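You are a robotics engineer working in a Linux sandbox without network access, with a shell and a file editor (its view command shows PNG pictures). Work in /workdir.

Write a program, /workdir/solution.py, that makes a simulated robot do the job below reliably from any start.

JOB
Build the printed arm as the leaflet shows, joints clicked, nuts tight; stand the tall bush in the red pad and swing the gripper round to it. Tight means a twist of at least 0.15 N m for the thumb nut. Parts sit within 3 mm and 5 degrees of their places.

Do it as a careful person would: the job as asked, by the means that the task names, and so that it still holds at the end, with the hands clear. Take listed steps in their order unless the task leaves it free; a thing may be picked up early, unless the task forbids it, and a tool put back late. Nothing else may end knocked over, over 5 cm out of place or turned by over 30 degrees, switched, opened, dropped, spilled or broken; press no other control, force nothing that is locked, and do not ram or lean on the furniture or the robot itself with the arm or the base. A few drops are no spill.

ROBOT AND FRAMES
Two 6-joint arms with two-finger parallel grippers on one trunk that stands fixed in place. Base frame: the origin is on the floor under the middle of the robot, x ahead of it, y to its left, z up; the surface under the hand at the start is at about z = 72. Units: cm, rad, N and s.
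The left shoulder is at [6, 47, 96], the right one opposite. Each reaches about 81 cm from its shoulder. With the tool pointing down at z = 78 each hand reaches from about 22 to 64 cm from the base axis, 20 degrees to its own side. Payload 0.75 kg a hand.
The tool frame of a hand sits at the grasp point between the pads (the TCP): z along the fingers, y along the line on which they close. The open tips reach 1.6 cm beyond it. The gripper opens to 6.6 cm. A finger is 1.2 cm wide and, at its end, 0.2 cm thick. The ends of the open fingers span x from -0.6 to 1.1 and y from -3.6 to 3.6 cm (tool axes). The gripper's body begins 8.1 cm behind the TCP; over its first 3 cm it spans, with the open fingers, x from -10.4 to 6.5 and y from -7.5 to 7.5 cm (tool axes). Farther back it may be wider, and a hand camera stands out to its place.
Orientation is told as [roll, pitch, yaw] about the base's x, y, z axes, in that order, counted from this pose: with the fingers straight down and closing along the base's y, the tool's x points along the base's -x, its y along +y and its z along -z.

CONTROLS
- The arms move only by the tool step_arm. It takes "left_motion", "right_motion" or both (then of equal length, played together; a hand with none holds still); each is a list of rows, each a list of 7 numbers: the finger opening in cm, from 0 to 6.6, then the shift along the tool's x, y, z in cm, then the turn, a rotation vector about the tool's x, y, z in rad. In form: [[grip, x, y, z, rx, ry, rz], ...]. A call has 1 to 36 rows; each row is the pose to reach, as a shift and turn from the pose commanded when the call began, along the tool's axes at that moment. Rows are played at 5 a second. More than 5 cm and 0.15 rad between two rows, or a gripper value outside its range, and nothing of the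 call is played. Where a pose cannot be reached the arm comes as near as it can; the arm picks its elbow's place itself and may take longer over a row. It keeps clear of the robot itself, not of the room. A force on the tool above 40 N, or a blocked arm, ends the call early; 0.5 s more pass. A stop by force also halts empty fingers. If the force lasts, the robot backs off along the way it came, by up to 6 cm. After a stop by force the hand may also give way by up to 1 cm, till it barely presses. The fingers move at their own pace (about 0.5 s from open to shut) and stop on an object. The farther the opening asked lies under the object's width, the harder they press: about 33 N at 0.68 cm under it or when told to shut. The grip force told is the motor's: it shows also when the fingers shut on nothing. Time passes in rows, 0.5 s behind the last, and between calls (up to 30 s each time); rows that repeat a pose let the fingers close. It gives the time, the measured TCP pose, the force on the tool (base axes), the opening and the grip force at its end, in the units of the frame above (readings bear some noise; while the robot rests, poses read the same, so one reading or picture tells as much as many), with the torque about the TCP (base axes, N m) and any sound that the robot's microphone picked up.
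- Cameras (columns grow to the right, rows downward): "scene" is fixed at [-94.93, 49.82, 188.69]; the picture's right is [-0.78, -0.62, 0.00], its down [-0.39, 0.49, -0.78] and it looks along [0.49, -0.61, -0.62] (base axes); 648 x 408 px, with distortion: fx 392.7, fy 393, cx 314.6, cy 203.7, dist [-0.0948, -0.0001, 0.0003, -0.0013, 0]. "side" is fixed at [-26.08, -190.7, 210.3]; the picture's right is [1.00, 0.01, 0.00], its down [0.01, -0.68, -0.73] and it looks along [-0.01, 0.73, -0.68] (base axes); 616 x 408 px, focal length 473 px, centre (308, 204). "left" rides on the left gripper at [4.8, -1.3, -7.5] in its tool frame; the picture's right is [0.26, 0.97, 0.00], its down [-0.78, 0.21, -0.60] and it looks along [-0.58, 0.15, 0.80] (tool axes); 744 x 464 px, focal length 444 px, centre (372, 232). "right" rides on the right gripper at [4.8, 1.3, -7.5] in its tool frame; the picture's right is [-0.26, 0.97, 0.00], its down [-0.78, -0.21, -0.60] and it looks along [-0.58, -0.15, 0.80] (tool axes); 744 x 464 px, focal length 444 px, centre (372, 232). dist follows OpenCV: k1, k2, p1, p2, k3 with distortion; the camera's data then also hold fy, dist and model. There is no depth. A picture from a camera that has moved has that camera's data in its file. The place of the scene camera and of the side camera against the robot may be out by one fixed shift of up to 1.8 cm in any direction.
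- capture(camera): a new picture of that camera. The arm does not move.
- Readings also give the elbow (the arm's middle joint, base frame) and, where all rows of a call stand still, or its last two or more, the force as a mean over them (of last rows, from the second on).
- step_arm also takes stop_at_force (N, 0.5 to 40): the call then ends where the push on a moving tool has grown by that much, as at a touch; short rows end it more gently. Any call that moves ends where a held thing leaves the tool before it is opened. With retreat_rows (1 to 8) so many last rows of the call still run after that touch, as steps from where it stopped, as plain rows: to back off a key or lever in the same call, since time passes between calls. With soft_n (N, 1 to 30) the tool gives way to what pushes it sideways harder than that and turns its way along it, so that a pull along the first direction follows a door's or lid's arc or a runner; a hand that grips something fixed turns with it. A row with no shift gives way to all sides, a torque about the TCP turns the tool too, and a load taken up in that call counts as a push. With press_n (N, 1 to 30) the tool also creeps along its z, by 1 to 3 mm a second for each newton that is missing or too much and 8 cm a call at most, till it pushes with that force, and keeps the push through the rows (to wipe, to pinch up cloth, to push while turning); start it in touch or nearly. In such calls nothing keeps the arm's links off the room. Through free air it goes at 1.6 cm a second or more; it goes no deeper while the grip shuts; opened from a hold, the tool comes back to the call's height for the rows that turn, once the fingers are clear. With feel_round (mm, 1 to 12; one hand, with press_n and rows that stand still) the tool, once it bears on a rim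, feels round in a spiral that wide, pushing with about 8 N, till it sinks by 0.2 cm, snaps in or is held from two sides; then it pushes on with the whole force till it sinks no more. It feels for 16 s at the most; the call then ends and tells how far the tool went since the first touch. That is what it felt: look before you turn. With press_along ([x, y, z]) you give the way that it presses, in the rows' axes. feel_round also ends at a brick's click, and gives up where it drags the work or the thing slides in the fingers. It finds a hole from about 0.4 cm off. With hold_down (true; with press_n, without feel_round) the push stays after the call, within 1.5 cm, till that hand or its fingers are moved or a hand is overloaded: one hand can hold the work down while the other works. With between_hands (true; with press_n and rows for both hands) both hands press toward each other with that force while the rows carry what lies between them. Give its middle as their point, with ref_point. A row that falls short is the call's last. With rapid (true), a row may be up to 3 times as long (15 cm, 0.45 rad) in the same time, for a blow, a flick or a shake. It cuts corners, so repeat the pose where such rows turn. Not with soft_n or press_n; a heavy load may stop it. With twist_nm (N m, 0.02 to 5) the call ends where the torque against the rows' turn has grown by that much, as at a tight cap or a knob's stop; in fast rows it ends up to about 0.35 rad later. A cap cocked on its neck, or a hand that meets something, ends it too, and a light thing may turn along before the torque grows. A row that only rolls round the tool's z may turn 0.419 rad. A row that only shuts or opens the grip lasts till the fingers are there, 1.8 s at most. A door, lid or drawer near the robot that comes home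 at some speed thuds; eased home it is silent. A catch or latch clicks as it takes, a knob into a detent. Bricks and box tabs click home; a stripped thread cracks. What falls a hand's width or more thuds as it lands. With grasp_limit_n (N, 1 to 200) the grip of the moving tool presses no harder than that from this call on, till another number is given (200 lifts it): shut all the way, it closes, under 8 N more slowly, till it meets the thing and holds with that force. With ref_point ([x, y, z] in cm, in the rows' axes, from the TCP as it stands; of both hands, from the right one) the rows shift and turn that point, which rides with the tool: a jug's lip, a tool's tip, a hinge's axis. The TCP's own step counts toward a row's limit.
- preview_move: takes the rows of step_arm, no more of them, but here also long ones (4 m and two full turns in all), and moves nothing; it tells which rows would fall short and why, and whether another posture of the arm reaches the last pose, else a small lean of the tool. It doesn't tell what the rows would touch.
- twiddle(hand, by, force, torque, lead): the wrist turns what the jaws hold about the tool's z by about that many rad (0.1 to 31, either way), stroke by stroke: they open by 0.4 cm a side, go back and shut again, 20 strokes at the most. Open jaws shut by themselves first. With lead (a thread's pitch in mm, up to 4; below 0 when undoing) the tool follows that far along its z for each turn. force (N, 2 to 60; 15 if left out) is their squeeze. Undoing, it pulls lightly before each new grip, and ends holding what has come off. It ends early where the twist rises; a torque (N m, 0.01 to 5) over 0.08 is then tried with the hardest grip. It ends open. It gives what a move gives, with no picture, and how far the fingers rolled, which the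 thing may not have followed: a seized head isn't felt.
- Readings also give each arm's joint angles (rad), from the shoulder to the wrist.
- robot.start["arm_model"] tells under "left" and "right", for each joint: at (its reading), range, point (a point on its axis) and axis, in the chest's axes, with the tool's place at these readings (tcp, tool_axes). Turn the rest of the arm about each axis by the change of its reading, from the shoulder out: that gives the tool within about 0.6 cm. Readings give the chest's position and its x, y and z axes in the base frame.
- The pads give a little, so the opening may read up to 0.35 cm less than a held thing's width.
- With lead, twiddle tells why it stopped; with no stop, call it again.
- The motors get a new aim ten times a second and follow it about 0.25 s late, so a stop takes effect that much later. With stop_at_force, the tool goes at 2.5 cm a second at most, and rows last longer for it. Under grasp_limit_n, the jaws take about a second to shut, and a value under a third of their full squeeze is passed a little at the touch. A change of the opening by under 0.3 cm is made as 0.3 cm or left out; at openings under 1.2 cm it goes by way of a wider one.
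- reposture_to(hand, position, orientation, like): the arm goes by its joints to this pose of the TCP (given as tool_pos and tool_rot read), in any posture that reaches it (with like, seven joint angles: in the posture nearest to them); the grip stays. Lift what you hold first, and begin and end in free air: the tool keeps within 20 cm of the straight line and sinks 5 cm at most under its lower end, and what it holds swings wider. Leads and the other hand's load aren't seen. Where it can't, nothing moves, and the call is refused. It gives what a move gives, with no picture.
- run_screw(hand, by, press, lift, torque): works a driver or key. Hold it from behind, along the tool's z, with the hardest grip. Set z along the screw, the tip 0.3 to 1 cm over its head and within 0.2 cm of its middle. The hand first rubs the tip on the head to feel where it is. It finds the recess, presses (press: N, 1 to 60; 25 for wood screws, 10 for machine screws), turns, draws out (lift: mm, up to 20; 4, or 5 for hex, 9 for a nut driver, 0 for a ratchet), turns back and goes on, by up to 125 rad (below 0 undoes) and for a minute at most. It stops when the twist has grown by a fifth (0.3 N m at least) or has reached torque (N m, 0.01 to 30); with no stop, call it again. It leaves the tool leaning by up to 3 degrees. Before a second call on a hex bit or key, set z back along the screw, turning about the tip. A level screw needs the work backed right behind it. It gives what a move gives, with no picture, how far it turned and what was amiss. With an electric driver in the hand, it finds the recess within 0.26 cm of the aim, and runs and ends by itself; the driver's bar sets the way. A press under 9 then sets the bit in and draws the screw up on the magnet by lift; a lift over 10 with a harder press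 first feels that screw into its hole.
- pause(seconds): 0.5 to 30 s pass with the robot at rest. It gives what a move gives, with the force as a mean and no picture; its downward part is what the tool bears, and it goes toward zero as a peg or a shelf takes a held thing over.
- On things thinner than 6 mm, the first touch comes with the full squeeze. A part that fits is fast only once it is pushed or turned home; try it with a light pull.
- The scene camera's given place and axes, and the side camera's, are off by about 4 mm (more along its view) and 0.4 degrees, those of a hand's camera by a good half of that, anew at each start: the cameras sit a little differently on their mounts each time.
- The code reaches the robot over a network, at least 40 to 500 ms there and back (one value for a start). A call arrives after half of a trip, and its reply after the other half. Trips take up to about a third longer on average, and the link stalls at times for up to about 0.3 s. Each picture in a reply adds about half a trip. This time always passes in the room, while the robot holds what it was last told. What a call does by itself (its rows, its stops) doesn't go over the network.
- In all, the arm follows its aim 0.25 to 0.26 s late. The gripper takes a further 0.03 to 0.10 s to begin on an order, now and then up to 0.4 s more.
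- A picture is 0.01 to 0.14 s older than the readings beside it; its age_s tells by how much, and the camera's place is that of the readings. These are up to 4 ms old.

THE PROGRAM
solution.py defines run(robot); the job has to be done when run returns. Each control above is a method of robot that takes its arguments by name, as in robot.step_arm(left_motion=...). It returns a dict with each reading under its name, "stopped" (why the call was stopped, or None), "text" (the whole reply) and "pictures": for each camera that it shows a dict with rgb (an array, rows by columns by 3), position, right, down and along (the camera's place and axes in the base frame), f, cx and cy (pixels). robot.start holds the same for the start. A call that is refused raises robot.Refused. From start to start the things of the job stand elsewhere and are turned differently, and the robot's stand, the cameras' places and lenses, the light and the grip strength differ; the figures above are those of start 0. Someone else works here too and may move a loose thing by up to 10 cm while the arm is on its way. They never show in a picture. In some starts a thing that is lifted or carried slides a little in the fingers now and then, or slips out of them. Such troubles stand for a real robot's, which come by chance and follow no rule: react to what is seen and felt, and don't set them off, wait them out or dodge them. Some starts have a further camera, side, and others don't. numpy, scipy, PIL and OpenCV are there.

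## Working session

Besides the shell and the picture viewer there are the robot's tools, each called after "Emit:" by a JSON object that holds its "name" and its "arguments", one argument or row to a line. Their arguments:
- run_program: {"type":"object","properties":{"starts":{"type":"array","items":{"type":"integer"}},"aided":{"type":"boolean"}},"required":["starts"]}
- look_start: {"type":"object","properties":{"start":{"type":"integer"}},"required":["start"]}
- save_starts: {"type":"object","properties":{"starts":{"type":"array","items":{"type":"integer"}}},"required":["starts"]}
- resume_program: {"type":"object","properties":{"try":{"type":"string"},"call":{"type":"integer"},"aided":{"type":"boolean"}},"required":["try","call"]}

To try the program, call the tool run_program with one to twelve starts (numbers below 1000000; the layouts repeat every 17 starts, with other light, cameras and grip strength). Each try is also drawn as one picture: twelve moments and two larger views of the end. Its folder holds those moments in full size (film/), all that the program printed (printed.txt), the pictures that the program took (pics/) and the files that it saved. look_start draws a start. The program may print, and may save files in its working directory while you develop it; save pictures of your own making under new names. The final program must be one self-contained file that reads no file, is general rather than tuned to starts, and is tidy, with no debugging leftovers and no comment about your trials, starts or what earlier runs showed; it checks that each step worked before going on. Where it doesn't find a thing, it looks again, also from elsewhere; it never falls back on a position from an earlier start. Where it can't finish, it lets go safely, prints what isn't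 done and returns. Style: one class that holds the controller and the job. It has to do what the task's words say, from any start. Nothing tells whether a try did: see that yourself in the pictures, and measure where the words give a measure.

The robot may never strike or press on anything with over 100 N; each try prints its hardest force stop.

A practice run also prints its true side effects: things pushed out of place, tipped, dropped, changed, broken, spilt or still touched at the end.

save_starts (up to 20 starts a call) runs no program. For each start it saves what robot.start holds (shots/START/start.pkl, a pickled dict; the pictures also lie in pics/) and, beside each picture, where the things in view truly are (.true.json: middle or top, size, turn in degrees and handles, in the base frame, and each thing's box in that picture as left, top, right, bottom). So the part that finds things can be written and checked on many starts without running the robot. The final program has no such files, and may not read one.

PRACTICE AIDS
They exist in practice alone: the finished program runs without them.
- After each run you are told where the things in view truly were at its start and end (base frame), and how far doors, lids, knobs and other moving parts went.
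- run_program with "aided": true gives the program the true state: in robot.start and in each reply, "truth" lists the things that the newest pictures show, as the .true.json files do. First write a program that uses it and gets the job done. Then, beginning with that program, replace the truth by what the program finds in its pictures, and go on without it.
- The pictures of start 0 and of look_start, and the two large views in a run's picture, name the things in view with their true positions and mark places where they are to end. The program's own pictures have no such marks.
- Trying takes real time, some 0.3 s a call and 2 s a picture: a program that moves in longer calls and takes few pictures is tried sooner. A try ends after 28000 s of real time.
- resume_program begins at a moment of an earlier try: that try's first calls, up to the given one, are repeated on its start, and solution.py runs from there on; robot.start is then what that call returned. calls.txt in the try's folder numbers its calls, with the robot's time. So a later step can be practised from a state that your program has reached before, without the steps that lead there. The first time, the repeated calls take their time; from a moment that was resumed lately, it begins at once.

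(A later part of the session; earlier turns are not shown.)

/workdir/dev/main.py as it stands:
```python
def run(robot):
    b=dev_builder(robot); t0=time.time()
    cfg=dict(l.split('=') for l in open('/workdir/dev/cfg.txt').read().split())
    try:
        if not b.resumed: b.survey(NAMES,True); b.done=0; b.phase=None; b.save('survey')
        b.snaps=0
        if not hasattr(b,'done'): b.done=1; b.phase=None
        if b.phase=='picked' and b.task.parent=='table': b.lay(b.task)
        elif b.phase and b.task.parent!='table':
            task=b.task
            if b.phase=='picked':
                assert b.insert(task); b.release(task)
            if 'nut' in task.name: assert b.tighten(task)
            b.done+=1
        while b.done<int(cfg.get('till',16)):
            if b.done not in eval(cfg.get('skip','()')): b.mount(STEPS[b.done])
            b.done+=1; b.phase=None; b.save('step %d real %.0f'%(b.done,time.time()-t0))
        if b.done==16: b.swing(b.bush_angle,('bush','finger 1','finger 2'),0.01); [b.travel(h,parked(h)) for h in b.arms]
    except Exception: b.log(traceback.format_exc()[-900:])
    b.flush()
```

```bash
cd /workdir; ls; wc -l src/*.py dev/harness.py dev/main.py; cat src/p1.py src/p2.py
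```

```text
crop.py
dev
lab.py
mk.sh
mont.py
pics
runs
shots
solution.py
src
start0
v
   469 src/p1.py
   303 src/p2.py
   284 src/p3.py
   222 src/p4.py
   191 src/p5.py
   395 src/p6.py
    90 dev/harness.py
    20 dev/main.py
  1974 total
"""Build the printed arm, stand the bush in the red pad and swing the gripper round to it.

Units are cm, rad and N. A pose is a 4x4 matrix; a twist is a shift and a turn, six numbers.
One Kalman filter holds the poses of all things and the errors of both arms. It is fed by
matching the edges of solid models in the pictures of the two hand cameras.
"""
from functools import lru_cache
from itertools import product
from types import SimpleNamespace as Record

import cv2
import numpy as np
from numpy.linalg import norm
from scipy.linalg import block_diag
from scipy.ndimage import binary_fill_holes
from scipy.optimize import lsq_linear
from scipy.spatial import ConvexHull
from scipy.spatial.transform import Rotation

X, Y, Z = np.eye(3)
HERE = np.eye(4)
PI = np.pi
TABLE = 72.0
OPEN = 6.6
OTHER = {"left": "right", "right": "left"}


# ------------------------------------------------------------------ rigid motions

def turn(vector):
    pose = np.eye(4)
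    pose[:3, :3] = cv2.Rodrigues(np.asarray(vector, float))[0]
    return pose


def shift(x=0.0, y=0.0, z=0.0):
    pose = np.eye(4)
    pose[:3, 3] = x, y, z
    return pose


def frame(x, y, z, origin):
    pose = shift(*origin)
    pose[:3, :3] = Rotation.from_matrix(np.array([x, y, z]).T).as_matrix()
    return pose


def inverse(pose):
    return np.linalg.inv(pose)


def carry(pose, points):
    """Points moved by one pose, or by each of a stack of poses."""
    origin = pose[..., None, :3, 3] if pose.ndim > 2 else pose[:3, 3]
    return np.asarray(points, float) @ np.swapaxes(pose[..., :3, :3], -1, -2) + origin


def pose_of(twist):
    return shift(*twist[:3]) @ turn(twist[3:])


def twist_of(pose):
    return np.r_[pose[:3, 3], Rotation.from_matrix(pose[:3, :3]).as_rotvec()]


def adjoint(pose):
    """The matrix that takes a twist in a pose's own axes to the frame that the pose counts from."""
    axes = pose[:3, :3]
    return np.block([[axes, np.cross(pose[:3, 3], axes.T).T], [np.zeros((3, 3)), axes]])


def blend(first, last, share):
    return first @ pose_of(share * twist_of(inverse(first) @ last))


def bearing(vector):
    return np.arctan2(vector[1], vector[0])


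def wrap(angle):
    return (angle + PI) % (2 * PI) - PI


def unit(vectors):
    return vectors / (norm(vectors, axis=-1, keepdims=True) + 1e-12)


def thin(items, most):
    """At most so many of the items, evenly picked."""
    return items if len(items) <= most else items[np.linspace(0, len(items) - 1, most).astype(int)]


# ------------------------------------------------------------------ solids

def rounded(*circles):
    """The outline round circles (x, y, radius) that are given anticlockwise."""
    circles = np.array(circles, float)
    gap = np.roll(circles, -1, 0) - circles
    normal = np.arctan2(gap[:, 1], gap[:, 0]) - np.arccos(-gap[:, 2] / np.hypot(gap[:, 0], gap[:, 1]))
    points = []
    for (x, y, radius), start, end in zip(circles, np.roll(normal, 1), normal):
        span = (end - start) % (2 * PI)
        angles = start + np.linspace(0, span, int(span / 0.27) + 2 if radius else 1)
        points += [(x + radius * np.cos(a), y + radius * np.sin(a)) for a in angles]
    return np.array(points)


def box(x0, x1, y0, y1, r=0.0):
    return rounded((x1 - r, y0 + r, r), (x1 - r, y1 - r, r), (x0 + r, y1 - r, r), (x0 + r, y0 + r, r))


def disc(x, y, radius, flat=None):
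    """A circle; with flat, a D that is cut off so far above its middle."""
    if flat is None:
        angles = np.arange(20) * PI / 10
    else:
        cut = np.arccos(flat / radius)
        angles = PI / 2 + np.linspace(cut, 2 * PI - cut, 16)
    return np.c_[x + radius * np.cos(angles), y + radius * np.sin(angles)]


def block(xs, ys, zs):
    return list(product(xs, ys, zs))


def spread(start, end, spacing):
    count = max(1, round(norm(end - start) / spacing))
    return start + (np.arange(count)[:, None] + 0.5) / count * (end - start)


def edge(start, end, first, second, smooth=False, pose=HERE):
    """Rows along an edge: point, direction, the normals of its two faces, and whether it is smooth."""
    start, end = carry(pose, [start, end])
    points = spread(start, end, 0.17)
    rest = np.r_[unit(end - start), pose[:3, :3] @ first, pose[:3, :3] @ second, smooth]
    return np.c_[points, np.tile(rest, (len(points), 1))]


def sides(outline, level):
    """The start, end and outward normal of each side of an outline that lies at a level."""
    ring = np.c_[outline, np.full(len(outline), level)]
    ahead = np.roll(ring, -1, 0)
    return ring, ahead, np.cross(unit(ahead - ring), Z)


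def solid(prisms=(), holes=(), plain=(), hulls=(), marks=()):
    """A rigid body of convex pieces.

    prisms are (outline, bottom, top[, pose]); their edges are looked for in pictures, and so are
    the rims of holes (outline, level, side) and the marks (start, end, normal). plain prisms and
    hulls (lists of corners) only take up room.
    """
    pieces, edges = [np.array(corners, float) for corners in hulls], [np.zeros((0, 13))]
    for number, (outline, bottom, top, *pose) in enumerate([*prisms, *plain]):
        pose = pose[0] if pose else HERE
        (low, low_next, normals), (high, high_next, _) = sides(outline, bottom), sides(outline, top)
        pieces.append(carry(pose, np.r_[low, high]))
        for i, normal in enumerate(normals if number < len(prisms) else ()):
            edges += [edge(low[i], low_next[i], -Z, normal, False, pose),
                      edge(high[i], high_next[i], Z, normal, False, pose),
                      edge(low[i], high[i], normals[i - 1], normal, normals[i - 1] @ normal > 0.9, pose)]
    planes, skin = [], []
    for corners in pieces:
        hull = ConvexHull(corners)
        planes.append(hull.equations[np.unique(hull.equations.round(4) + 0.0, axis=0, return_index=True)[1]])
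        pairs = {tuple(sorted(pair)) for a, b, c in hull.simplices for pair in ((a, b), (b, c), (a, c))}
        skin += [corners] + [spread(corners[a], corners[b], 0.3) for a, b in sorted(pairs)]
    corners, skin = np.concatenate(pieces), np.concatenate(skin)
    centre = (corners.min(0) + corners.max(0)) / 2
    radius = norm(corners - centre, axis=1).max()
    grid = np.floor(skin / np.clip(radius / 12, 0.3, 1.0))
    body = Record(pieces=pieces, corners=corners, centre=centre, radius=radius, planes=np.concatenate(planes),
                  starts=np.cumsum([0] + [len(p) for p in planes[:-1]]),
                  skin=skin[np.unique(grid, axis=0, return_index=True)[1]])
    edges = np.concatenate(edges)
    rims = [edge(a, b, side * Z, side * Z) for outline, level, side in holes for a, b, _ in zip(*sides(outline, level))]
    lines = [edge(a, b, normal, normal) for a, b, normal in marks]
    body.edges = np.concatenate([edges[real_edges(body, edges)], *rims, *lines])
    return body


def real_edges(body, edges):
    """False for the seams between pieces and for edges that are buried."""
    point, first, second = edges[:, :3], 0.03 * edges[:, 6:9], 0.03 * edges[:, 9:12]
    square = (np.abs(np.sum(first * second, 1)) < 2e-4)[:, None]
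    steps = first - second * square, second - first * square, first + second
    a, b, c = (distance(body, point + step) < -1e-3 for step in steps)
    return ~(a | b) | (c & (a != b))


def distance(body, points):
    """A lower bound of each point's distance from a body; below zero inside it."""
    heights = points @ body.planes[:, :3].T + body.planes[:, 3]
    return np.maximum.reduceat(heights, body.starts, axis=-1).min(-1)


def gaps(first, poses, second, enough):
    """The room between two bodies for a stack of poses of the first in the second's frame."""
    room = np.full(len(poses), float(enough))
    for body, other, placed in ((first, second, poses), (second, first, inverse(poses))):
        near = np.flatnonzero(distance(other, carry(placed, [body.centre])[:, 0]) < body.radius + enough)
        points = carry(placed[near], body.skin)
        low, high = other.corners.min(0) - enough, other.corners.max(0) + enough
        which, index = np.nonzero(np.all((points > low) & (points < high), -1))
        np.minimum.at(room, near[which], distance(other, points[which, index]))
    return room


def hides(body, points, eye, margin=0.0):
    """Whether a body stands between the eye and each point; all count in the body's frame."""
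    hidden = np.zeros(len(points), bool)
    sight = unit(points - eye)
    near = np.flatnonzero(norm(np.cross(sight, body.centre - eye), axis=1) < body.radius + margin)
    height = points[near] @ body.planes[:, :3].T + body.planes[:, 3] - margin
    rise = body.planes[:, :3] @ eye + body.planes[:, 3] - margin - height
    crossing = -height / np.where(np.abs(rise) < 1e-9, 1e-9, rise)
    enter = np.maximum.reduceat(np.where(rise < 0, crossing, -np.inf), body.starts, axis=1)
    leave = np.minimum.reduceat(np.where(rise >= 0, crossing, np.inf), body.starts, axis=1)
    least = 0.06 / norm(eye - points[near], axis=1, keepdims=True)
    hidden[near] = np.any(np.maximum(enter, least) < np.minimum(leave, 1), 1)
    return hidden


def outline_from(body, eye, most):
    """The edge rows of a body that show from a point in its frame."""
    edges = body.edges
    sight = unit(eye - edges[:, :3])
    first, second = np.sum(sight * edges[:, 6:9], 1) > 0, np.sum(sight * edges[:, 9:12], 1) > 0
    facing = np.where(edges[:, 12] > 0, first != second, first | second)
    edges = thin(edges[facing & (np.abs(np.sum(sight * edges[:, 3:6], 1)) < 0.95)], most)
    return edges[~hides(body, edges[:, :3] + 0.008 * (edges[:, 6:9] + edges[:, 9:12]), eye)]


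# ------------------------------------------------------------------ pictures

FEWEST = 15
HUES = {"table": (0, 0), "cream": (0.26, 0), "grey": (0.22, 0.18), "blue": (-0.22, 0.7),
        "orange": (0.8, -0.58), "brass": (0.42, -0.95), "red": (1.3, 0.15), "olive": (0.1, -0.7)}


def view_of(picture):
    """A picture made ready for matching: its edges, and its colours judged against the table's."""
    smooth = cv2.GaussianBlur(np.asarray(picture["rgb"], np.float32), (0, 0), 0.9)
    gx, gy = (cv2.Scharr(smooth, cv2.CV_32F, *order, scale=1 / 32) for order in ((1, 0), (0, 1)))
    tensor = np.dstack([np.einsum("ijk,ijk->ij", a, b) for a, b in ((gx, gx), (gx, gy), (gy, gy))])
    return Record(smooth=smooth, tensor=tensor, fields={}, colours=None, focus=picture["f"],
                  grain=max(0.6, float(np.sqrt(np.median(tensor[::3, ::3, 0] + tensor[::3, ::3, 2])))),
                  centre=np.array([picture["cx"], picture["cy"]]) - 0.5, size=np.array(smooth.shape[1::-1]),
                  told=frame(picture["right"], picture["down"], picture["along"], picture["position"]))


def colours_of(view):
    """A mask for each colour that the parts have."""
    if view.colours is None:
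        light = view.smooth + 4
        hue = np.log(light[..., ::2] / light[..., 1:2])
        green = np.all(np.abs(hue - [-0.25, -0.17]) < [0.14, 0.14], -1) & (light[..., 1] > 50)
        enough = green.sum() > 3000
        hue -= np.median(hue[green], 0) if enough else np.float32([-0.23, -0.16])
        level = np.median(light[..., 1][green]) if enough else 135
        nearest = np.argmin([(hue[..., 0] - a) ** 2 + (hue[..., 1] - b) ** 2 for a, b in HUES.values()], 0)
        masks = {name: nearest == number for number, name in enumerate(HUES)}
        dull = masks["table"] | masks["grey"] | masks["cream"]
        masks["black"] = (masks["grey"] & (light[..., 1] < 0.7 * level)) | (dull & (light[..., 1] < 0.3 * level))
        masks["cream"] |= light[..., 0] > 240
        masks["brass"] |= masks["olive"]
        masks["metal"] = masks["grey"] | masks["black"] | masks["brass"] | (dull & (light[..., 0] > 1.25 * level))
        masks["grey"] = (masks["grey"] & (light[..., 1] > 0.35 * level)) | (light[..., 2] > 240)
        view.colours = masks
    return view.colours


def project(view, points):
    """The pixels of points that are given in the camera's frame."""
    return view.centre + view.focus * points[..., :2] / np.maximum(points[..., 2:], 0.1)


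def within(view, pixels, border=3):
    return np.all((pixels > border) & (pixels < view.size - 1 - border), -1)


def sample(view, image, pixels, *layer):
    column, row = np.moveaxis(np.clip(pixels + 0.5, 0, view.size - 1).astype(int), -1, 0)
    return image[(*layer, row, column)]


def contrast(view, tensor, nx, ny):
    """How steep the picture is across a normal, and how clearly that is an edge (0 to 1)."""
    across = np.maximum(tensor[..., 0] * nx * nx + 2 * tensor[..., 1] * nx * ny + tensor[..., 2] * ny * ny, 0)
    along = np.maximum(tensor[..., 0] + tensor[..., 2] - across, 0)
    strength = np.maximum(np.sqrt(across) - 1.5 * np.sqrt(along) - 1.2 * view.grain, 0)
    return np.sqrt(across), strength / (strength + 3 * view.grain + 2)


def nearness(view, pixels, normals, reach=1):
    """For each pixel, whether an edge with about that normal runs within reach (0 to 1)."""
    if 0 not in view.fields:
        view.fields[0] = [contrast(view, view.tensor, float(np.cos(a)), float(np.sin(a)))[1] for a in np.arange(8) * PI / 8]
    if reach not in view.fields:
        patch = np.ones((2 * reach + 1, 2 * reach + 1))
        view.fields[reach] = np.array([cv2.GaussianBlur(cv2.dilate(a, patch), (0, 0), 0.5 + reach) for a in view.fields[0]])
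    layer = np.round(np.arctan2(normals[..., 1], normals[..., 0]) * 8 / PI).astype(int) % 8
    return sample(view, view.fields[reach], pixels, layer)


def match(view, pixels, normals, blur):
    """For each edge point, how far off along its normal the picture's edge is, and a weight."""
    steps = np.arange(-int(2.5 * blur) - 2, int(2.5 * blur) + 3.0)
    places = (pixels[:, None] + steps[:, None] * normals[:, None]).astype(np.float32)
    tensor = cv2.remap(view.tensor, places, None, cv2.INTER_LINEAR, borderMode=cv2.BORDER_REPLICATE)
    steep, clear = contrast(view, tensor, normals[:, :1], normals[:, 1:])
    before, here, after = steep[:, :-2], steep[:, 1:-1], steep[:, 2:]
    peak = (here >= before) & (here > after)
    offsets = steps[1:-1] + peak * 0.5 * (before - after) / np.minimum(before - 2 * here + after, -1e-6)
    likely = peak * clear[:, 1:-1] * np.exp(-0.5 * (offsets / blur) ** 2)
    best = np.argmax(likely, 1)[:, None]
    return np.take_along_axis(offsets, best, 1)[:, 0], np.take_along_axis(likely, best, 1)[:, 0]


def edge_terms(view, pose, edges):
    """Pixels and normals of the edges of a body at a pose in the camera's frame, and how far
    each would move along its normal for a twist of the body in its own axes."""
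    points = carry(pose, edges[:, :3])
    plane = np.cross(points, edges[:, 3:6] @ pose[:3, :3].T)
    plane /= norm(plane[:, :2], axis=1, keepdims=True) + 1e-9
< truncated lines 349-523 >
...ulder) @ spins(q[0], Z)
    upper = waist @ spins(q[1] + ELBOW_SET, Y)
    elbow = upper @ shift(z=UPPER_ARM) @ spins(q[2] - ELBOW_SET, Y)
    fore = elbow @ shift(z=FOREARM) @ spins(q[3], Z)
    wrist = fore @ spins(q[4], Y)
    hand = wrist @ spins(q[5], Z)
    return waist, upper, elbow, fore, wrist, hand, hand @ shift(z=HAND)


def forward(shoulder, joints):
    return chain(shoulder, joints)[-1][0]


def jacobian(shoulder, joints):
    """The twist in the base frame for a turn of each joint, as columns."""
    frames = [pose[0] for pose in chain(shoulder, joints)]
    axes = [pose[:3, column] for pose, column in zip(frames, (2, 1, 1, 2, 1, 2))]
    return np.array([np.r_[np.cross(pose[:3, 3], axis), axis] for pose, axis in zip(frames, axes)]).T


def levers(shoulder, joints):
    """How hard the hand's weight pulls on each joint, from -1 to 1."""
    columns = jacobian(shoulder, joints)
    middle = carry(forward(shoulder, joints), -10 * Z)
    return (columns[2] + np.cross(columns[3:].T, middle)[:, 2]) / [60, 60, 40, 10, 10, 10]


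def tool_reading(reply, hand):
    pose = shift(*reply[hand + "_tool_pos"])
    pose[:3, :3] = Rotation.from_euler("xyz", reply[hand + "_tool_rot"]).as_matrix() * [-1, 1, -1]
    return pose


def joint_reading(reply, hand):
    side = -1 if hand == "left" else 1
    return np.delete(reply[hand + "_joint angles"], 2) * [side, 1, 1, side, 1, side]


def densify(corners, step):
    """Joint angles along straight lines through corners."""
    corners = np.array(corners)
    legs = [np.linspace(a, b, 2 + int(norm((b - a) * TRAVEL) / step))[1:] for a, b in zip(corners, corners[1:])]
    return np.concatenate([corners[:1], *legs])


def backward(shoulder, pose, like=None):
    """The joint angles for a pose of the tool, with the wrist bent the way it is in like."""
    x, y, z = pose[:3, 3] - HAND * pose[:3, 2] - shoulder
    span = np.clip(norm([x, y, z]), 10, UPPER_ARM + FOREARM - 1e-3)
    lean, waist = np.arctan2(np.hypot(x, y), z), np.arctan2(y, x)
    upper = lean - np.arccos((UPPER_ARM ** 2 + span ** 2 - FOREARM ** 2) / (2 * UPPER_ARM * span))
    fore = lean + np.arccos((FOREARM ** 2 + span ** 2 - UPPER_ARM ** 2) / (2 * FOREARM * span))
    rest = (turn(waist * Z) @ turn(fore * Y))[:3, :3].T @ pose[:3, :3]
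    wrist = np.array([bearing(rest[:, 2]), np.arccos(np.clip(rest[2, 2], -1, 1)), np.arctan2(rest[2, 1], -rest[2, 0])])
    if like is not None:
        both = [like[3:] + wrap(angles - like[3:]) for angles in (wrist, wrist * [1, -1, 1] + [PI, 0, PI])]
        wrist = min(both, key=lambda angles: norm(angles - like[3:]))
    return np.r_[waist, upper - ELBOW_SET, fore - upper + ELBOW_SET, wrist]


def slack(joints):
    """How far the nearest joint is from its limit, from full stretch or from a straight wrist."""
    return min(np.min(joints - LOWEST), np.min(HIGHEST - joints))


def pointing(azimuth, tilt, roll=0.0):
    """The tool's axes when it leans from straight down toward an azimuth; unrolled, the camera is below."""
    return turn(azimuth * Z) @ turn((PI - tilt) * Y) @ turn(roll * Z)


def parked(hand):
    side = 1 if hand == "left" else -1
    return shift(36, 30 * side, 104) @ pointing(-0.5 * side, 0.35)


@lru_cache(maxsize=None)
def jaws(opening):
    both = [np.array([1, side, 1]) for side in (1, -1)]
    lines = [(*(np.add(line, Y * opening / 2) * mirror), -Z) for line in JAW_LINES for mirror in both]
    return solid(hulls=[np.add(hull, Y * opening / 2) * mirror for hull in JAW_HULLS for mirror in both], marks=lines)


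@lru_cache(maxsize=None)
def palm(hand):
    side = 1.3 if hand == "right" else -1.3
    bracket = [(x, y, z) for x, z in ((-9, -9.4), (-10.6, -11.8), (-6, -15), (-2, -14.6), (-2, -12)) for y in (-3, 3)]
    return solid(hulls=[block((-2.4, 2.4), (-7.5, 7.5), (-10.4, -7.9)), block((-3.2, 3.2), (-3.2, 3.2), (-20, -10)),
                        block((2.4, 6.5), (side - 1.2, side + 1.2), (-9.5, -7.2)), bracket])


# ------------------------------------------------------------------ the things

SNAP = 25
ON_TABLE = np.array([1.5, 1.5, 0.02, 0.003, 0.003, 0.3])
GOOD = 0.3
FRONT = turn(X * PI / 2)
PAD = (7.13, -11.71)


def pegs(level):
    return [(disc(-0.9, 0, 0.5), level, level + 1.13), (disc(1.0, 0, 0.35), level, level + 1.13)]


def link(root, end, x, y, peg):
    return solid([(rounded((0, 0, root), (x, y, end)), 0, 1.2), (disc(x, y, 0.49, 0.31), 1.2, peg)],
                 [(disc(0, 0, 0.525, 0.33), level, side) for level, side in ((1.2, 1), (0, -1))])


def bracket_walls():
    spans = [((1.9, 3.1), (-2.6, -2.0), 5.4), ((1.9, 3.1), (-1.44, 2.6), 5.4),
             ((2.55, 3.1), (-2.0, -1.44), 5.4), ((1.9, 2.55), (-2.0, -1.44), 3.6)]
    return [(box(*sorted(np.multiply(xs, side)), *ys), 0, top) for xs, ys, top in spans for side in (1, -1)]


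def kind(body, colours, count=1, rests=(HERE,), round_=False, sighted=0.95, filled=0.85, bare=0.85, score=0.48):
    """A sort of thing: its colour (or points for each of its colours), the ways in which it can
    rest on the table, and the share of it that has to be in sight for it to be recognised."""
    if isinstance(colours, str):
        inner = np.concatenate([0.65 * piece + 0.35 * piece.mean(0) for piece in body.pieces if np.ptp(piece, axis=0).min() > 0.9])
        colours = {colours: thin(inner, 24)}
    colours = {colour: np.array(points, float) for colour, points in colours.items()}
    return Record(body=body, colours=colours, spot=next(iter(colours.values())).mean(0),
                  step=np.clip(body.radius / 20, 0.25, 1.0), count=count, rests=rests, round=round_, sighted=sighted, filled=filled, bare=bare, score=score)


def kind_of(name):
    return name.rstrip(" 12")


CORNERS = list(product((-7.5, 4.6), (-2.8, 2.8)))
NUT = solid([(disc(0, 0, 1.07), 0.4, 1.4)], [(disc(0, 0, 0.32), 1.4, 1)], [(disc(0, 0, 0.8), 0, 0.4)])
KINDS = {
    "stand": kind(solid(
        [(box(-9, 6, -3.85, 3.85), -1.53, -1), (box(-9, 6, -3.85, 3.85), -11.95, -11.43),
         (disc(*PAD, 1.9), -11.6, -11.17), (rounded((*PAD, 2.2), (4.67, -3.18, 1.24)), -11.95, -11.6),
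         (disc(0, 0, 1.72), -8.9, -4.35)],
        [(disc(*PAD, 1.165), -11.17, 1)] + [(disc(x, y, 0.41), -0.95, 1) for x, y in CORNERS],
        [(disc(0, 0, 1.85), -4.35, -1.53)] + [(disc(x, y, 0.8), -11.43, -1.53) for x, y in CORNERS]),
        {"red": np.c_[disc(*PAD, 1.55)[::2], np.full(10, -11.17)],
         "metal": [(6.3, -8.7, -11.6), (5.6, -6, -11.6), *block((-6, -2, 3), (-2, 2), [-1])]},
        rests=[shift(z=11.95)], sighted=0.6, bare=0.55, score=0.45),
    "hub": kind(solid(
        [(rounded((3.7, 0, 1), (0, 0, 2.3), (-3.7, 0, 1), (0, -1e-4, 2.3)), -0.82, 0.1),
         (disc(3.7, 0, 0.25), 0.1, 2.2), (disc(-3.7, 0, 0.25), 0.1, 2.2), (disc(0, -1.75, 0.25), 0.1, 0.97)]),
        {"metal": block((-2, 2), (-0.5, 0.5), [0])}, score=0.35),
    "leaflet": kind(solid(
        hulls=[block((-18.8, 18.8), (0, 18.7), [0]) + block((-18.8, 18.8), [13], [26.6])],
        marks=[((-18.8, 0, 0), (18.8, 0, 0), -Y)] + [((x, 0, 0), (x, 6.5, 13.3), -Y) for x in (-18.8, 18.8)]),
        {"table": block(np.linspace(-16, 16, 9), [-1], [0]), "grey": block(np.linspace(-17.5, 17.5, 11), [0.3], [0.6])},
        sighted=0.15, bare=0.7, score=0.65),
    "foot": kind(solid(
        [(box(-4.85, 4.85, -2.26, 2.26, 1.3), 0, 1.2), *pegs(1.2)],
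        [(hole, level, side) for hole in (disc(3.7, 0, 0.335), disc(-3.7, 0, 0.335), disc(0, -1.75, 0.3))
         for level, side in ((1.2, 1), (0, -1))]), "cream"),
    "column": kind(solid(
        [(box(-1.9, 1.9, -1.2, 1.2), 0, 8), *pegs(8)], [(disc(-0.9, 0, 0.53), 0, -1), (disc(1, 0, 0.38), 0, -1)]), "cream"),
    "bracket": kind(solid(
        [(box(-1.9, 1.9, -2.6, 2.6), 0, 1.76), *bracket_walls(),
         (disc(2.5, 0.42, 0.25), 5.4, 7.25), (disc(-2.5, 0.42, 0.25), 5.4, 7.25)],
        [(disc(-0.9, -0.57, 0.53), 0, -1), (disc(1, -0.57, 0.38), 0, -1)]), "cream", score=0.43),
    "motor": kind(solid(
        [(disc(0, 0, 1.85), -2.85, 0, FRONT), (disc(0, 0, 1.72), -6.83, -2.85, FRONT),
         (box(-2.5, 2.5, 0.1, 1.85), 0, 0.5, FRONT), (box(-1.85, 1.85, -1.8, 0.1), 0, 0.5, FRONT),
         (disc(0, 0, 0.79), 0.5, 1.49, FRONT), (disc(0, 0, 0.49, 0.31), 1.49, 2.54, FRONT)]),
        {"brass": block((-0.3, 0.3), [-1.2], [0.3]), "metal": block((-1, 1), (1, 3.5, 6), [0])},
        rests=[shift(z=1.88) @ turn(-0.025 * X)], filled=0.65, score=0.4),
    "clamp": kind(solid(
        [(box(-3.4, 3.4, -1.09, 1.09, 0.6), 0, 1)],
        [(disc(x, 0, 0.365), level, side) for x in (2.5, -2.5) for level, side in ((1, 1), (0, -1))]), "blue"),
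    "brass nut": kind(NUT, "brass", 2, round_=True),
    "black nut": kind(NUT, "black", 2, round_=True),
    "upper arm": kind(link(2.0, 1.4, 9.5, -2, 3.12), "cream"),
    "forearm": kind(link(1.5, 1.2, 2.5, -12.2, 2.2), "cream"),
    "cap": kind(solid([(disc(0, 0, 1.2), 0, 1.32)]), "blue", round_=True),
    "body": kind(solid(
        [(rounded((0, 0, 1.2), (-2.5, -1.4, 0.39), (-2.5, -2.6, 0.39), (2.5, -2.6, 0.39), (2.5, -1.4, 0.39)), 0, 1.2),
         (disc(2.1, -2, 0.39, 0.2), 1.2, 2.22), (disc(-2.1, -2, 0.39, 0.2), 1.2, 2.22)],
        [(disc(0, 0, 0.525, 0.33), level, side) for level, side in ((1.2, 1), (0, -1))]), "orange"),
    "finger": kind(solid(
        [(rounded((0, 0, 0.79), (-0.2, -6.24, 0.15), (0.2, -6.24, 0.15)), 0, 1.2)],
        [(disc(0, 0, 0.43, 0.235), level, side) for level, side in ((1.2, 1), (0, -1))]), "black", 2),
    "bush": kind(solid([(disc(0, 0, 1.055), 0, 3.58)], [(disc(0, 0, 0.615), 3.58, 1)]), "grey", round_=True),
}
HUB_START = turn(0.262 * Z)



# Where a thing can be gripped: x, y, the height of the fingertips' lowest corner, the direction in
# which the jaws close (None: any), the width, a cost, and a turn of the whole grip about the y axis.
HANDLES = {
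    "foot": [(0, 0, 0.25, PI / 2, 4.52, 0), (-0.9, 0, 1.4, None, 1.0, 2)],
    "column": [(0, 0, 5.6, PI / 2, 2.4, 0), (0, 0, 5.6, 0, 3.8, 0.2), (-0.9, 0, 8.2, None, 1.0, 3),
               (0, 0, 2.5, 0, 3.8, 3), (0, 0, 2.5, PI / 2, 2.4, 3)],
    "bracket": [(0, 0, 0.3, PI / 2, 5.2, 0), (2.5, 0, 3.6, 0, 1.2, 2), (-2.5, 0, 3.6, 0, 1.2, 2),
                (2.5, 0.42, 5.9, None, 0.5, 4), (-2.5, 0.42, 5.9, None, 0.5, 4)],
    "motor": [(0, 2.0, -0.9, 0, 3.7, 3, a) for a in (-0.4, 0, 0.4)] + [(0, 6.1, -0.9, 0, 3.44, 0, a) for a in (-1.57, -1.3, 1.3, 1.57)],
    "clamp": [(0, 0, 0.18, PI / 2, 2.18, 0)] + [(x, 0, low, PI / 2, 2.18, 4) for x in (-2.4, 2.4) for low in (0.18, 0.6)],
    "brass nut": [(0, 0, 0.4, None, 2.14, 0)],
    "black nut": [(0, 0, 0.4, None, 2.14, 0)],
    "upper arm": [(0, 0, 0.2, 1.363, 4.0, 0), (9.5, -2, 1.6, None, 0.9, 4)],
    "forearm": [(0, 0, 0.2, 0.202, 3.0, 0)],
    "cap": [(0, 0, 0.25, None, 2.4, 0)],
    "body": [(0, -0.9, 0.2, PI / 2, 4.2, 0), (0, -2, 0.2, 0, 5.78, 3)],
    "finger": [(0, 0, 0.2, 0, 1.58, 0)],
    "bush": [(0, 0, 1.8, None, 2.11, 0)],
}

# The leaflet's steps: a part, what it goes on, its seat there, how far above the seat it comes free,
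# the hardest push that it gets, and the heights and directions in which it is slid over sharp ledges.
STEPS = [Record(kind=kind_, parent=parent, seat=seat, free=free, push=push, ledges=ledges) for kind_, parent, seat, free, push, *ledges in [
    ("foot", "hub", shift(0, 0, 0.2), 2.15, 10),
    ("brass nut", "foot", shift(3.7, 0, 1.2), 1.15, 5),
    ("brass nut", "foot", shift(-3.7, 0, 1.2), 1.15, 5),
    ("column", "foot", shift(0, 0, 1.2), 1.3, SNAP),
    ("bracket", "column", shift(0, 0.57, 8), 1.3, SNAP),
    ("motor", "bracket", shift(0, -1.47, 3.6), 3.7, 10, (3.6, X), (1.7, -Y)),
    ("clamp", "bracket", shift(0, 0.42, 5.45), 1.95, 10),
    ("black nut", "bracket", shift(2.5, 0.42, 6.45), 0.95, 5),
    ("black nut", "bracket", shift(-2.5, 0.42, 6.45), 0.95, 5),
    ("upper arm", "motor", shift(0, -1.5, 0) @ FRONT, 1.2, SNAP),
    ("forearm", "upper arm", shift(9.5, -2, 1.2), 2.1, SNAP),
    ("cap", "upper arm", shift(9.5, -2, 2.4), 0.9, SNAP),
    ("body", "forearm", shift(2.5, -12.2, 1.2), 1.2, SNAP),
    ("finger", "body", shift(2.1, -2, 1.2), 1.2, SNAP),
    ("finger", "body", shift(-2.1, -2, 1.2), 1.2, SNAP),
    ("bush", "stand", shift(*PAD, -11.6), 0.45, 2),
]]
PINCH = np.array([0.34, 0, 1.1])


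def pinching(point, azimuth, tilt, roll=0.0, low=0.45):
    """The tool's pose for a grip in which the fingertips' lowest corner is so far above a point."""
    return shift(*point) @ shift(z=low + 0.5 * (np.cos(tilt) + np.sin(tilt))) @ pointing(azimuth, tilt, roll) @ shift(*-PINCH)


@lru_cache(maxsize=None)
def grasps_of(kind_):
    """The ways to hold a thing, each with the tool's pose in the thing's frame."""
    body, found = KINDS[kind_].body, []
    for x, y, low, closing, width, cost, *rolled in HANDLES[kind_]:
        azimuths = np.arange(18) * PI / 9 if closing is None else (closing + PI / 2, closing - PI / 2)
        ways = list(product(azimuths, np.radians([0, 10, 20, 28, 35, 42, 48, 55, 62, 70, 80]), (0, PI)))
        poses = turn(sum(rolled) * Y) @ np.array([pinching((x, y, 0), *way, low) for way in ways])
        clear = gaps(jaws(round(width + 0.3, 1)), poses, body, 0.1) > 0.06
        clear &= np.minimum(gaps(palm("left"), poses, body, 0.7), gaps(palm("right"), poses, body, 0.7)) > 0.6
        found += [Record(pose=pose, width=width, cost=cost, tilt=tilt, roll=roll, opening=min(OPEN, width + 1.4))
                  for pose, (_, tilt, roll), good in zip(poses, ways, clear) if good]
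    return found


def apart(lefts, rights):
    """For each pair of grasps of the left and of the right hand, whether the two leave each other room."""
    room = np.full((len(lefts), len(rights)), np.inf)
    for (n, left), (width, opening) in product(enumerate(lefts), {(right.width, right.opening) for right in rights}):
        alike = [m for m, right in enumerate(rights) if right.width == width]
        poses = inverse(left.pose) @ np.array([rights[m].pose for m in alike])
        pairs = [(jaws(opening), jaws(left.opening), 0.25), (jaws(width), jaws(left.width), 0.25), (palm("right"), palm("left"), 3),
                 (jaws(opening), palm("left"), 1.5), (palm("right"), jaws(left.opening), 1.5)]
        room[n, alike] = np.min([gaps(first, poses, second, 2 * least) - least for first, second, least in pairs], 0)
    return room > 0


def twins(kind_):
    """The turns after which a thing looks the same."""
    count = 18 if KINDS[kind_].round else 2 if kind_ == "clamp" else 1
    return [turn(2 * PI * n / count * Z) for n in range(count)]


NAMES = [f"{name} {n + 1}" if sort.count > 1 else name for name, sort in KINDS.items() for n in range(sort.count)]
# The spots on the table that the left camera surveys, with the hand's azimuth and tilt; the right mirrors them.
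SURVEY = [(44, 3, 0.3, 0.1), (33, 8, 0, -0.1), (33, 26, 0, -0.1), (48, 28, 0, 0), (50, 16, 0, 0.05), (60, 14, 0.6, 0.15)]
APPROACH, HOVER, REGRASP = 6.0, 2.0, 3.0
PITCH, TWIST, LEAN, DRAG, NUT_OPENING = 0.08, 0.13, 25.0, 0.35, 3.0
```

```bash
cd /workdir; sed -n 345,470p src/p1.py; sed -n 1,58p src/p2.py
```

```text
    pixels, normals, rates = edge_terms(view, pose, edges)
    offsets, weights = match(view, pixels, normals, blur)
    info, pulling = information(pose, edges, rates, weights / blur ** 2)
    return info, pulling @ offsets, weights.mean()


def anchored(doubt, pose, point, sigma):
    """What is left of the doubt in a body's pose when it is known where a point of it shows."""
    sight = unit(carry(pose, point))
    across = (np.eye(3) - np.outer(sight, sight)) @ pose[:3, :3] @ adjoint(shift(*-point))[:3]
    return doubt - doubt @ across.T @ np.linalg.solve(across @ doubt @ across.T + sigma ** 2 * np.eye(3), across @ doubt)


def best_twist(view, pose, edges, doubt):
    """Searches the three ways in which a body's outline is most in doubt."""
    pixels, normals, rates = edge_terms(view, pose, edges)
    values, vectors = np.linalg.eigh(doubt)
    root = vectors * np.sqrt(np.maximum(values, 0))
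    _, sizes, ways = np.linalg.svd(rates @ root / np.sqrt(len(rates)), full_matrices=False)
    reach = 1 if sizes[0] < 10 else 3
    counts = np.minimum(np.ceil(3 * sizes[:3] / (1 + 0.8 * reach)), [30, 24, 5]).astype(int)
    grid = np.array(np.meshgrid(*[np.linspace(-3, 3, 2 * n + 1) for n in counts])).reshape(3, -1).T
    grid = grid[norm(grid, axis=1) < 3.3]
    flows = [project(view, carry(pose @ pose_of(0.01 * root @ way), edges[:, :3])) - pixels for way in ways[:3]]
    moved = np.float32(pixels) + np.tensordot(np.float32(grid), 100 * np.float32(flows), 1)
    merit = np.where(within(view, moved), nearness(view, moved, normals, reach), 0.2).mean(1)
    return root @ ways[:3].T @ grid[np.argmax(merit - 0.008 * np.sum(grid ** 2, 1))]


def fit(view, pose, shown, doubt):
    """Fits a body to a picture, from a pose in the camera's frame that is in doubt by a covariance.

    shown gives the body's visible edges for a pose. The result holds the fitted pose, what the
    picture says of a twist from there, and a score from 0 to 1.
    """
    edges, twist = shown(pose), np.zeros(6)
    if len(edges) < FEWEST:
        return None
    rates = edge_terms(view, pose, edges)[2]
    scatter = np.sqrt(np.mean(np.sum(rates @ doubt * rates, 1)))
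    if scatter > 1.5:
        twist = best_twist(view, pose, thin(edges, 90), doubt)
    for blur in (7, 5, 4, 3.5, 2.5, 2, 1.5, 1.2, 1, 1)[0 if scatter > 25 else 1 if scatter > 8 else 4:]:
        if blur in (4, 2.5, 1.2):
            edges = shown(pose @ pose_of(twist))
            if len(edges) < FEWEST:
                return None
        info, pull, _ = evidence(view, pose @ pose_of(twist), edges, blur)
        twist = doubt @ np.linalg.solve(np.eye(6) + info @ doubt, pull + info @ twist)
    info, pull, score = evidence(view, pose @ pose_of(twist), edges, 1)
    return Record(pose=pose @ pose_of(twist), info=info, pull=pull, score=score, edges=edges, scatter=scatter,
                  surprise=np.sqrt(twist @ np.linalg.solve(doubt + 1e-10 * np.eye(6), twist)))


def tint(view, kind, poses):
    """For a stack of poses in the camera's frame: the share of a thing that is in sight, and the
    share of that which has the right colour (of its worst colour)."""
    shares, sighted = [], []
    for colour, points in kind.colours.items():
        pixels = project(view, carry(poses, points))
        sighted.append(within(view, pixels) & sample(view, view.free, pixels))
        right = sighted[-1] & sample(view, colours_of(view)[colour], pixels)
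        shares.append((right.sum(1) + 0.5) / (sighted[-1].sum(1) + 0.5))
    return np.concatenate(sighted, 1).mean(1), np.min(shares, 0)


def guesses(view, camera, kind, rest, most=6):
    """Poses on the table at which a thing of a kind may rest, by colour first and then by edges."""
    step, colour = kind.step, next(iter(kind.colours))
    spot, inward = carry(rest, kind.spot), inverse(camera)
    ground = np.dstack(np.meshgrid(np.arange(18, 85, step), np.arange(-55, 55, step), TABLE + spot[2])).reshape(-1, 3)
    pixels = project(view, carry(inward, ground))
    mask = binary_fill_holes(cv2.medianBlur(np.uint8(colours_of(view)[colour] & view.free & view.unclaimed), 5))
    ground = ground[within(view, pixels) & sample(view, mask, pixels) & (unit(ground - camera[:3, 3])[:, 2] < -0.55)]
    found = []
    for yaw in [0] if kind.round else np.linspace(0, 2 * PI, int(2 * PI * kind.body.radius / step / 1.5), endpoint=False):
        poses = np.tile(turn(yaw * Z) @ shift(*-spot) @ rest, (len(ground), 1, 1))
        poses[:, :3, 3] += ground
        poses = inward @ poses
        sighted, right = tint(view, kind, poses)
        passed = (sighted >= max(0.65, kind.sighted - 0.1)) & (right > 0.72)
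        poses, right = poses[passed], right[passed]
        cells = np.floor(poses[:, :3, 3] / 8) @ [1, 100, 10000]
        for cell in np.unique(cells):
            group = poses[cells == cell]
            middle = group[len(group) // 2]
            edges = outline_from(kind.body, inverse(middle)[:3, 3], 90)
            if len(edges) < FEWEST:
                continue
            pixels = project(view, carry(group, edges[:, :3]))
            near = nearness(view, pixels, edge_terms(view, middle, edges)[1], 1 if step < 0.45 else 3)
            merit = np.where(within(view, pixels) & sample(view, view.free, pixels), near, 0.25).mean(1)
            merit *= right[cells == cell]
            found += [(merit[i], group[i]) for i in np.argsort(-merit)[:4 if kind.round else 1]]
    best = []
    for _, pose in sorted(found, key=lambda guess: -guess[0]):
        corners = carry(pose, kind.body.corners)
        if len(best) < most and all(norm(corners - carry(p, kind.body.corners), axis=1).max() > 4 * step for p in best):
            best.append(pose)
    return best


def silhouette(view, body, pose):
    drawn = np.zeros(view.size[::-1], np.uint8)
    for corners in body.pieces:
        points = carry(pose, corners)
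        if points[:, 2].min() > 0.5:
            cv2.fillConvexPoly(drawn, cv2.convexHull(np.int32(project(view, points).round())), 1)
    return drawn


def grown(drawn, margin):
    return cv2.dilate(drawn, np.ones((2 * margin + 1, 2 * margin + 1))) > 0


def stands_out(view, kind, pose):
    """Three shares: of a thing in clear sight, of its silhouette in its colours, and of bare table round it."""
    drawn, masks = silhouette(view, kind.body, pose), colours_of(view)
    inside = ~grown(1 - drawn, 2) & view.free
    ring = grown(drawn, 5) & ~grown(drawn, 2)
    bare = ring & view.free & view.unclaimed
    coloured = np.any([masks[colour] for colour in kind.colours], 0)
    framed = within(view, project(view, carry(pose, kind.body.skin))).mean()
    return (framed * view.free[ring].sum() / (ring.sum() + 1), coloured[inside].sum() / (inside.sum() + 5),
            masks["table"][bare].sum() / (bare.sum() + 20))
# ------------------------------------------------------------------ the robot

UPPER_ARM, FOREARM, HAND, ELBOW_SET = 30.594, 30.0, 19.97, 0.1974
TIP = np.array([0.34, 0.0, 1.61])
LOWEST = np.array([-2.9, -1.7, 0.42, -2.95, 0.2, -2.95])
HIGHEST = np.array([2.9, 1.15, 3.0, 2.95, 2.1, 2.95])
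ARM_ERRORS = np.r_[np.full(6, 0.035), 0, 0.025, 0.025, 0.02, 0.02, 0]
WANDER = np.array([0.2, 0.2, 0.2, 0.01, 0.01, 0.01])
MOUNT = np.array([0.14, 0.14, 0.3, 0.004, 0.004, 0.004])
FRICTION = np.array([0.0025, 0.012, 0.007, 0.0015, 0.002, 0.002])
STIFFNESS = np.array([7500, 28000, 28000, 4500, 8000, 1000])
DROOP = np.array([0, -0.008, -0.003, 0, -0.004, 0])
TRAVEL = np.array([1, 1, 1, 0.6, 0.6, 0.6])
JAW_HULLS = [block((-0.15, 0.83), (0, 0.25), [1.61]) + block((-2.25, 2.05), (0.56, 2.72), [-4.3]),
             block((-2.25, 2.3), (0.5, 2.7), [-4.3]) + block((-2.9, 2.8), (0.5, 2.9), (-5.2, -8.1))]
JAW_LINES = [((-0.14, 0, 1.614), (0.83, 0, 1.614)), ((-0.14, 0, 1.614), (-1.784, 0.441, -3)),
             ((0.83, 0.25, 1.614), (1.778, 2.179, -3))]
PLATFORM = solid(hulls=[block((10, 21), (-64, 64), (74, 84))])
LINK = solid(hulls=[block((-3.2, 3.2), (-3.2, 3.2), (-FOREARM, 3.2))])


def spins(angles, axis):
    poses = np.tile(HERE, (len(angles), 1, 1))
    poses[:, :3, :3] = Rotation.from_rotvec(np.outer(angles, axis)).as_matrix()
    return poses


def chain(shoulder, joints):
    """For a stack of joint angles, the frames behind each of the six joints, and the tool's."""
    q = np.atleast_2d(joints).T
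    waist = shift(*shoulder) @ spins(q[0], Z)
    upper = waist @ spins(q[1] + ELBOW_SET, Y)
    elbow = upper @ shift(z=UPPER_ARM) @ spins(q[2] - ELBOW_SET, Y)
    fore = elbow @ shift(z=FOREARM) @ spins(q[3], Z)
    wrist = fore @ spins(q[4], Y)
    hand = wrist @ spins(q[5], Z)
    return waist, upper, elbow, fore, wrist, hand, hand @ shift(z=HAND)


def forward(shoulder, joints):
    return chain(shoulder, joints)[-1][0]


def jacobian(shoulder, joints):
    """The twist in the base frame for a turn of each joint, as columns."""
    frames = [pose[0] for pose in chain(shoulder, joints)]
    axes = [pose[:3, column] for pose, column in zip(frames, (2, 1, 1, 2, 1, 2))]
    return np.array([np.r_[np.cross(pose[:3, 3], axis), axis] for pose, axis in zip(frames, axes)]).T


def levers(shoulder, joints):
    """How hard the hand's weight pulls on each joint, from -1 to 1."""
    columns = jacobian(shoulder, joints)
    middle = carry(forward(shoulder, joints), -10 * Z)
    return (columns[2] + np.cross(columns[3:].T, middle)[:, 2]) / [60, 60, 40, 10, 10, 10]


def tool_reading(reply, hand):
```

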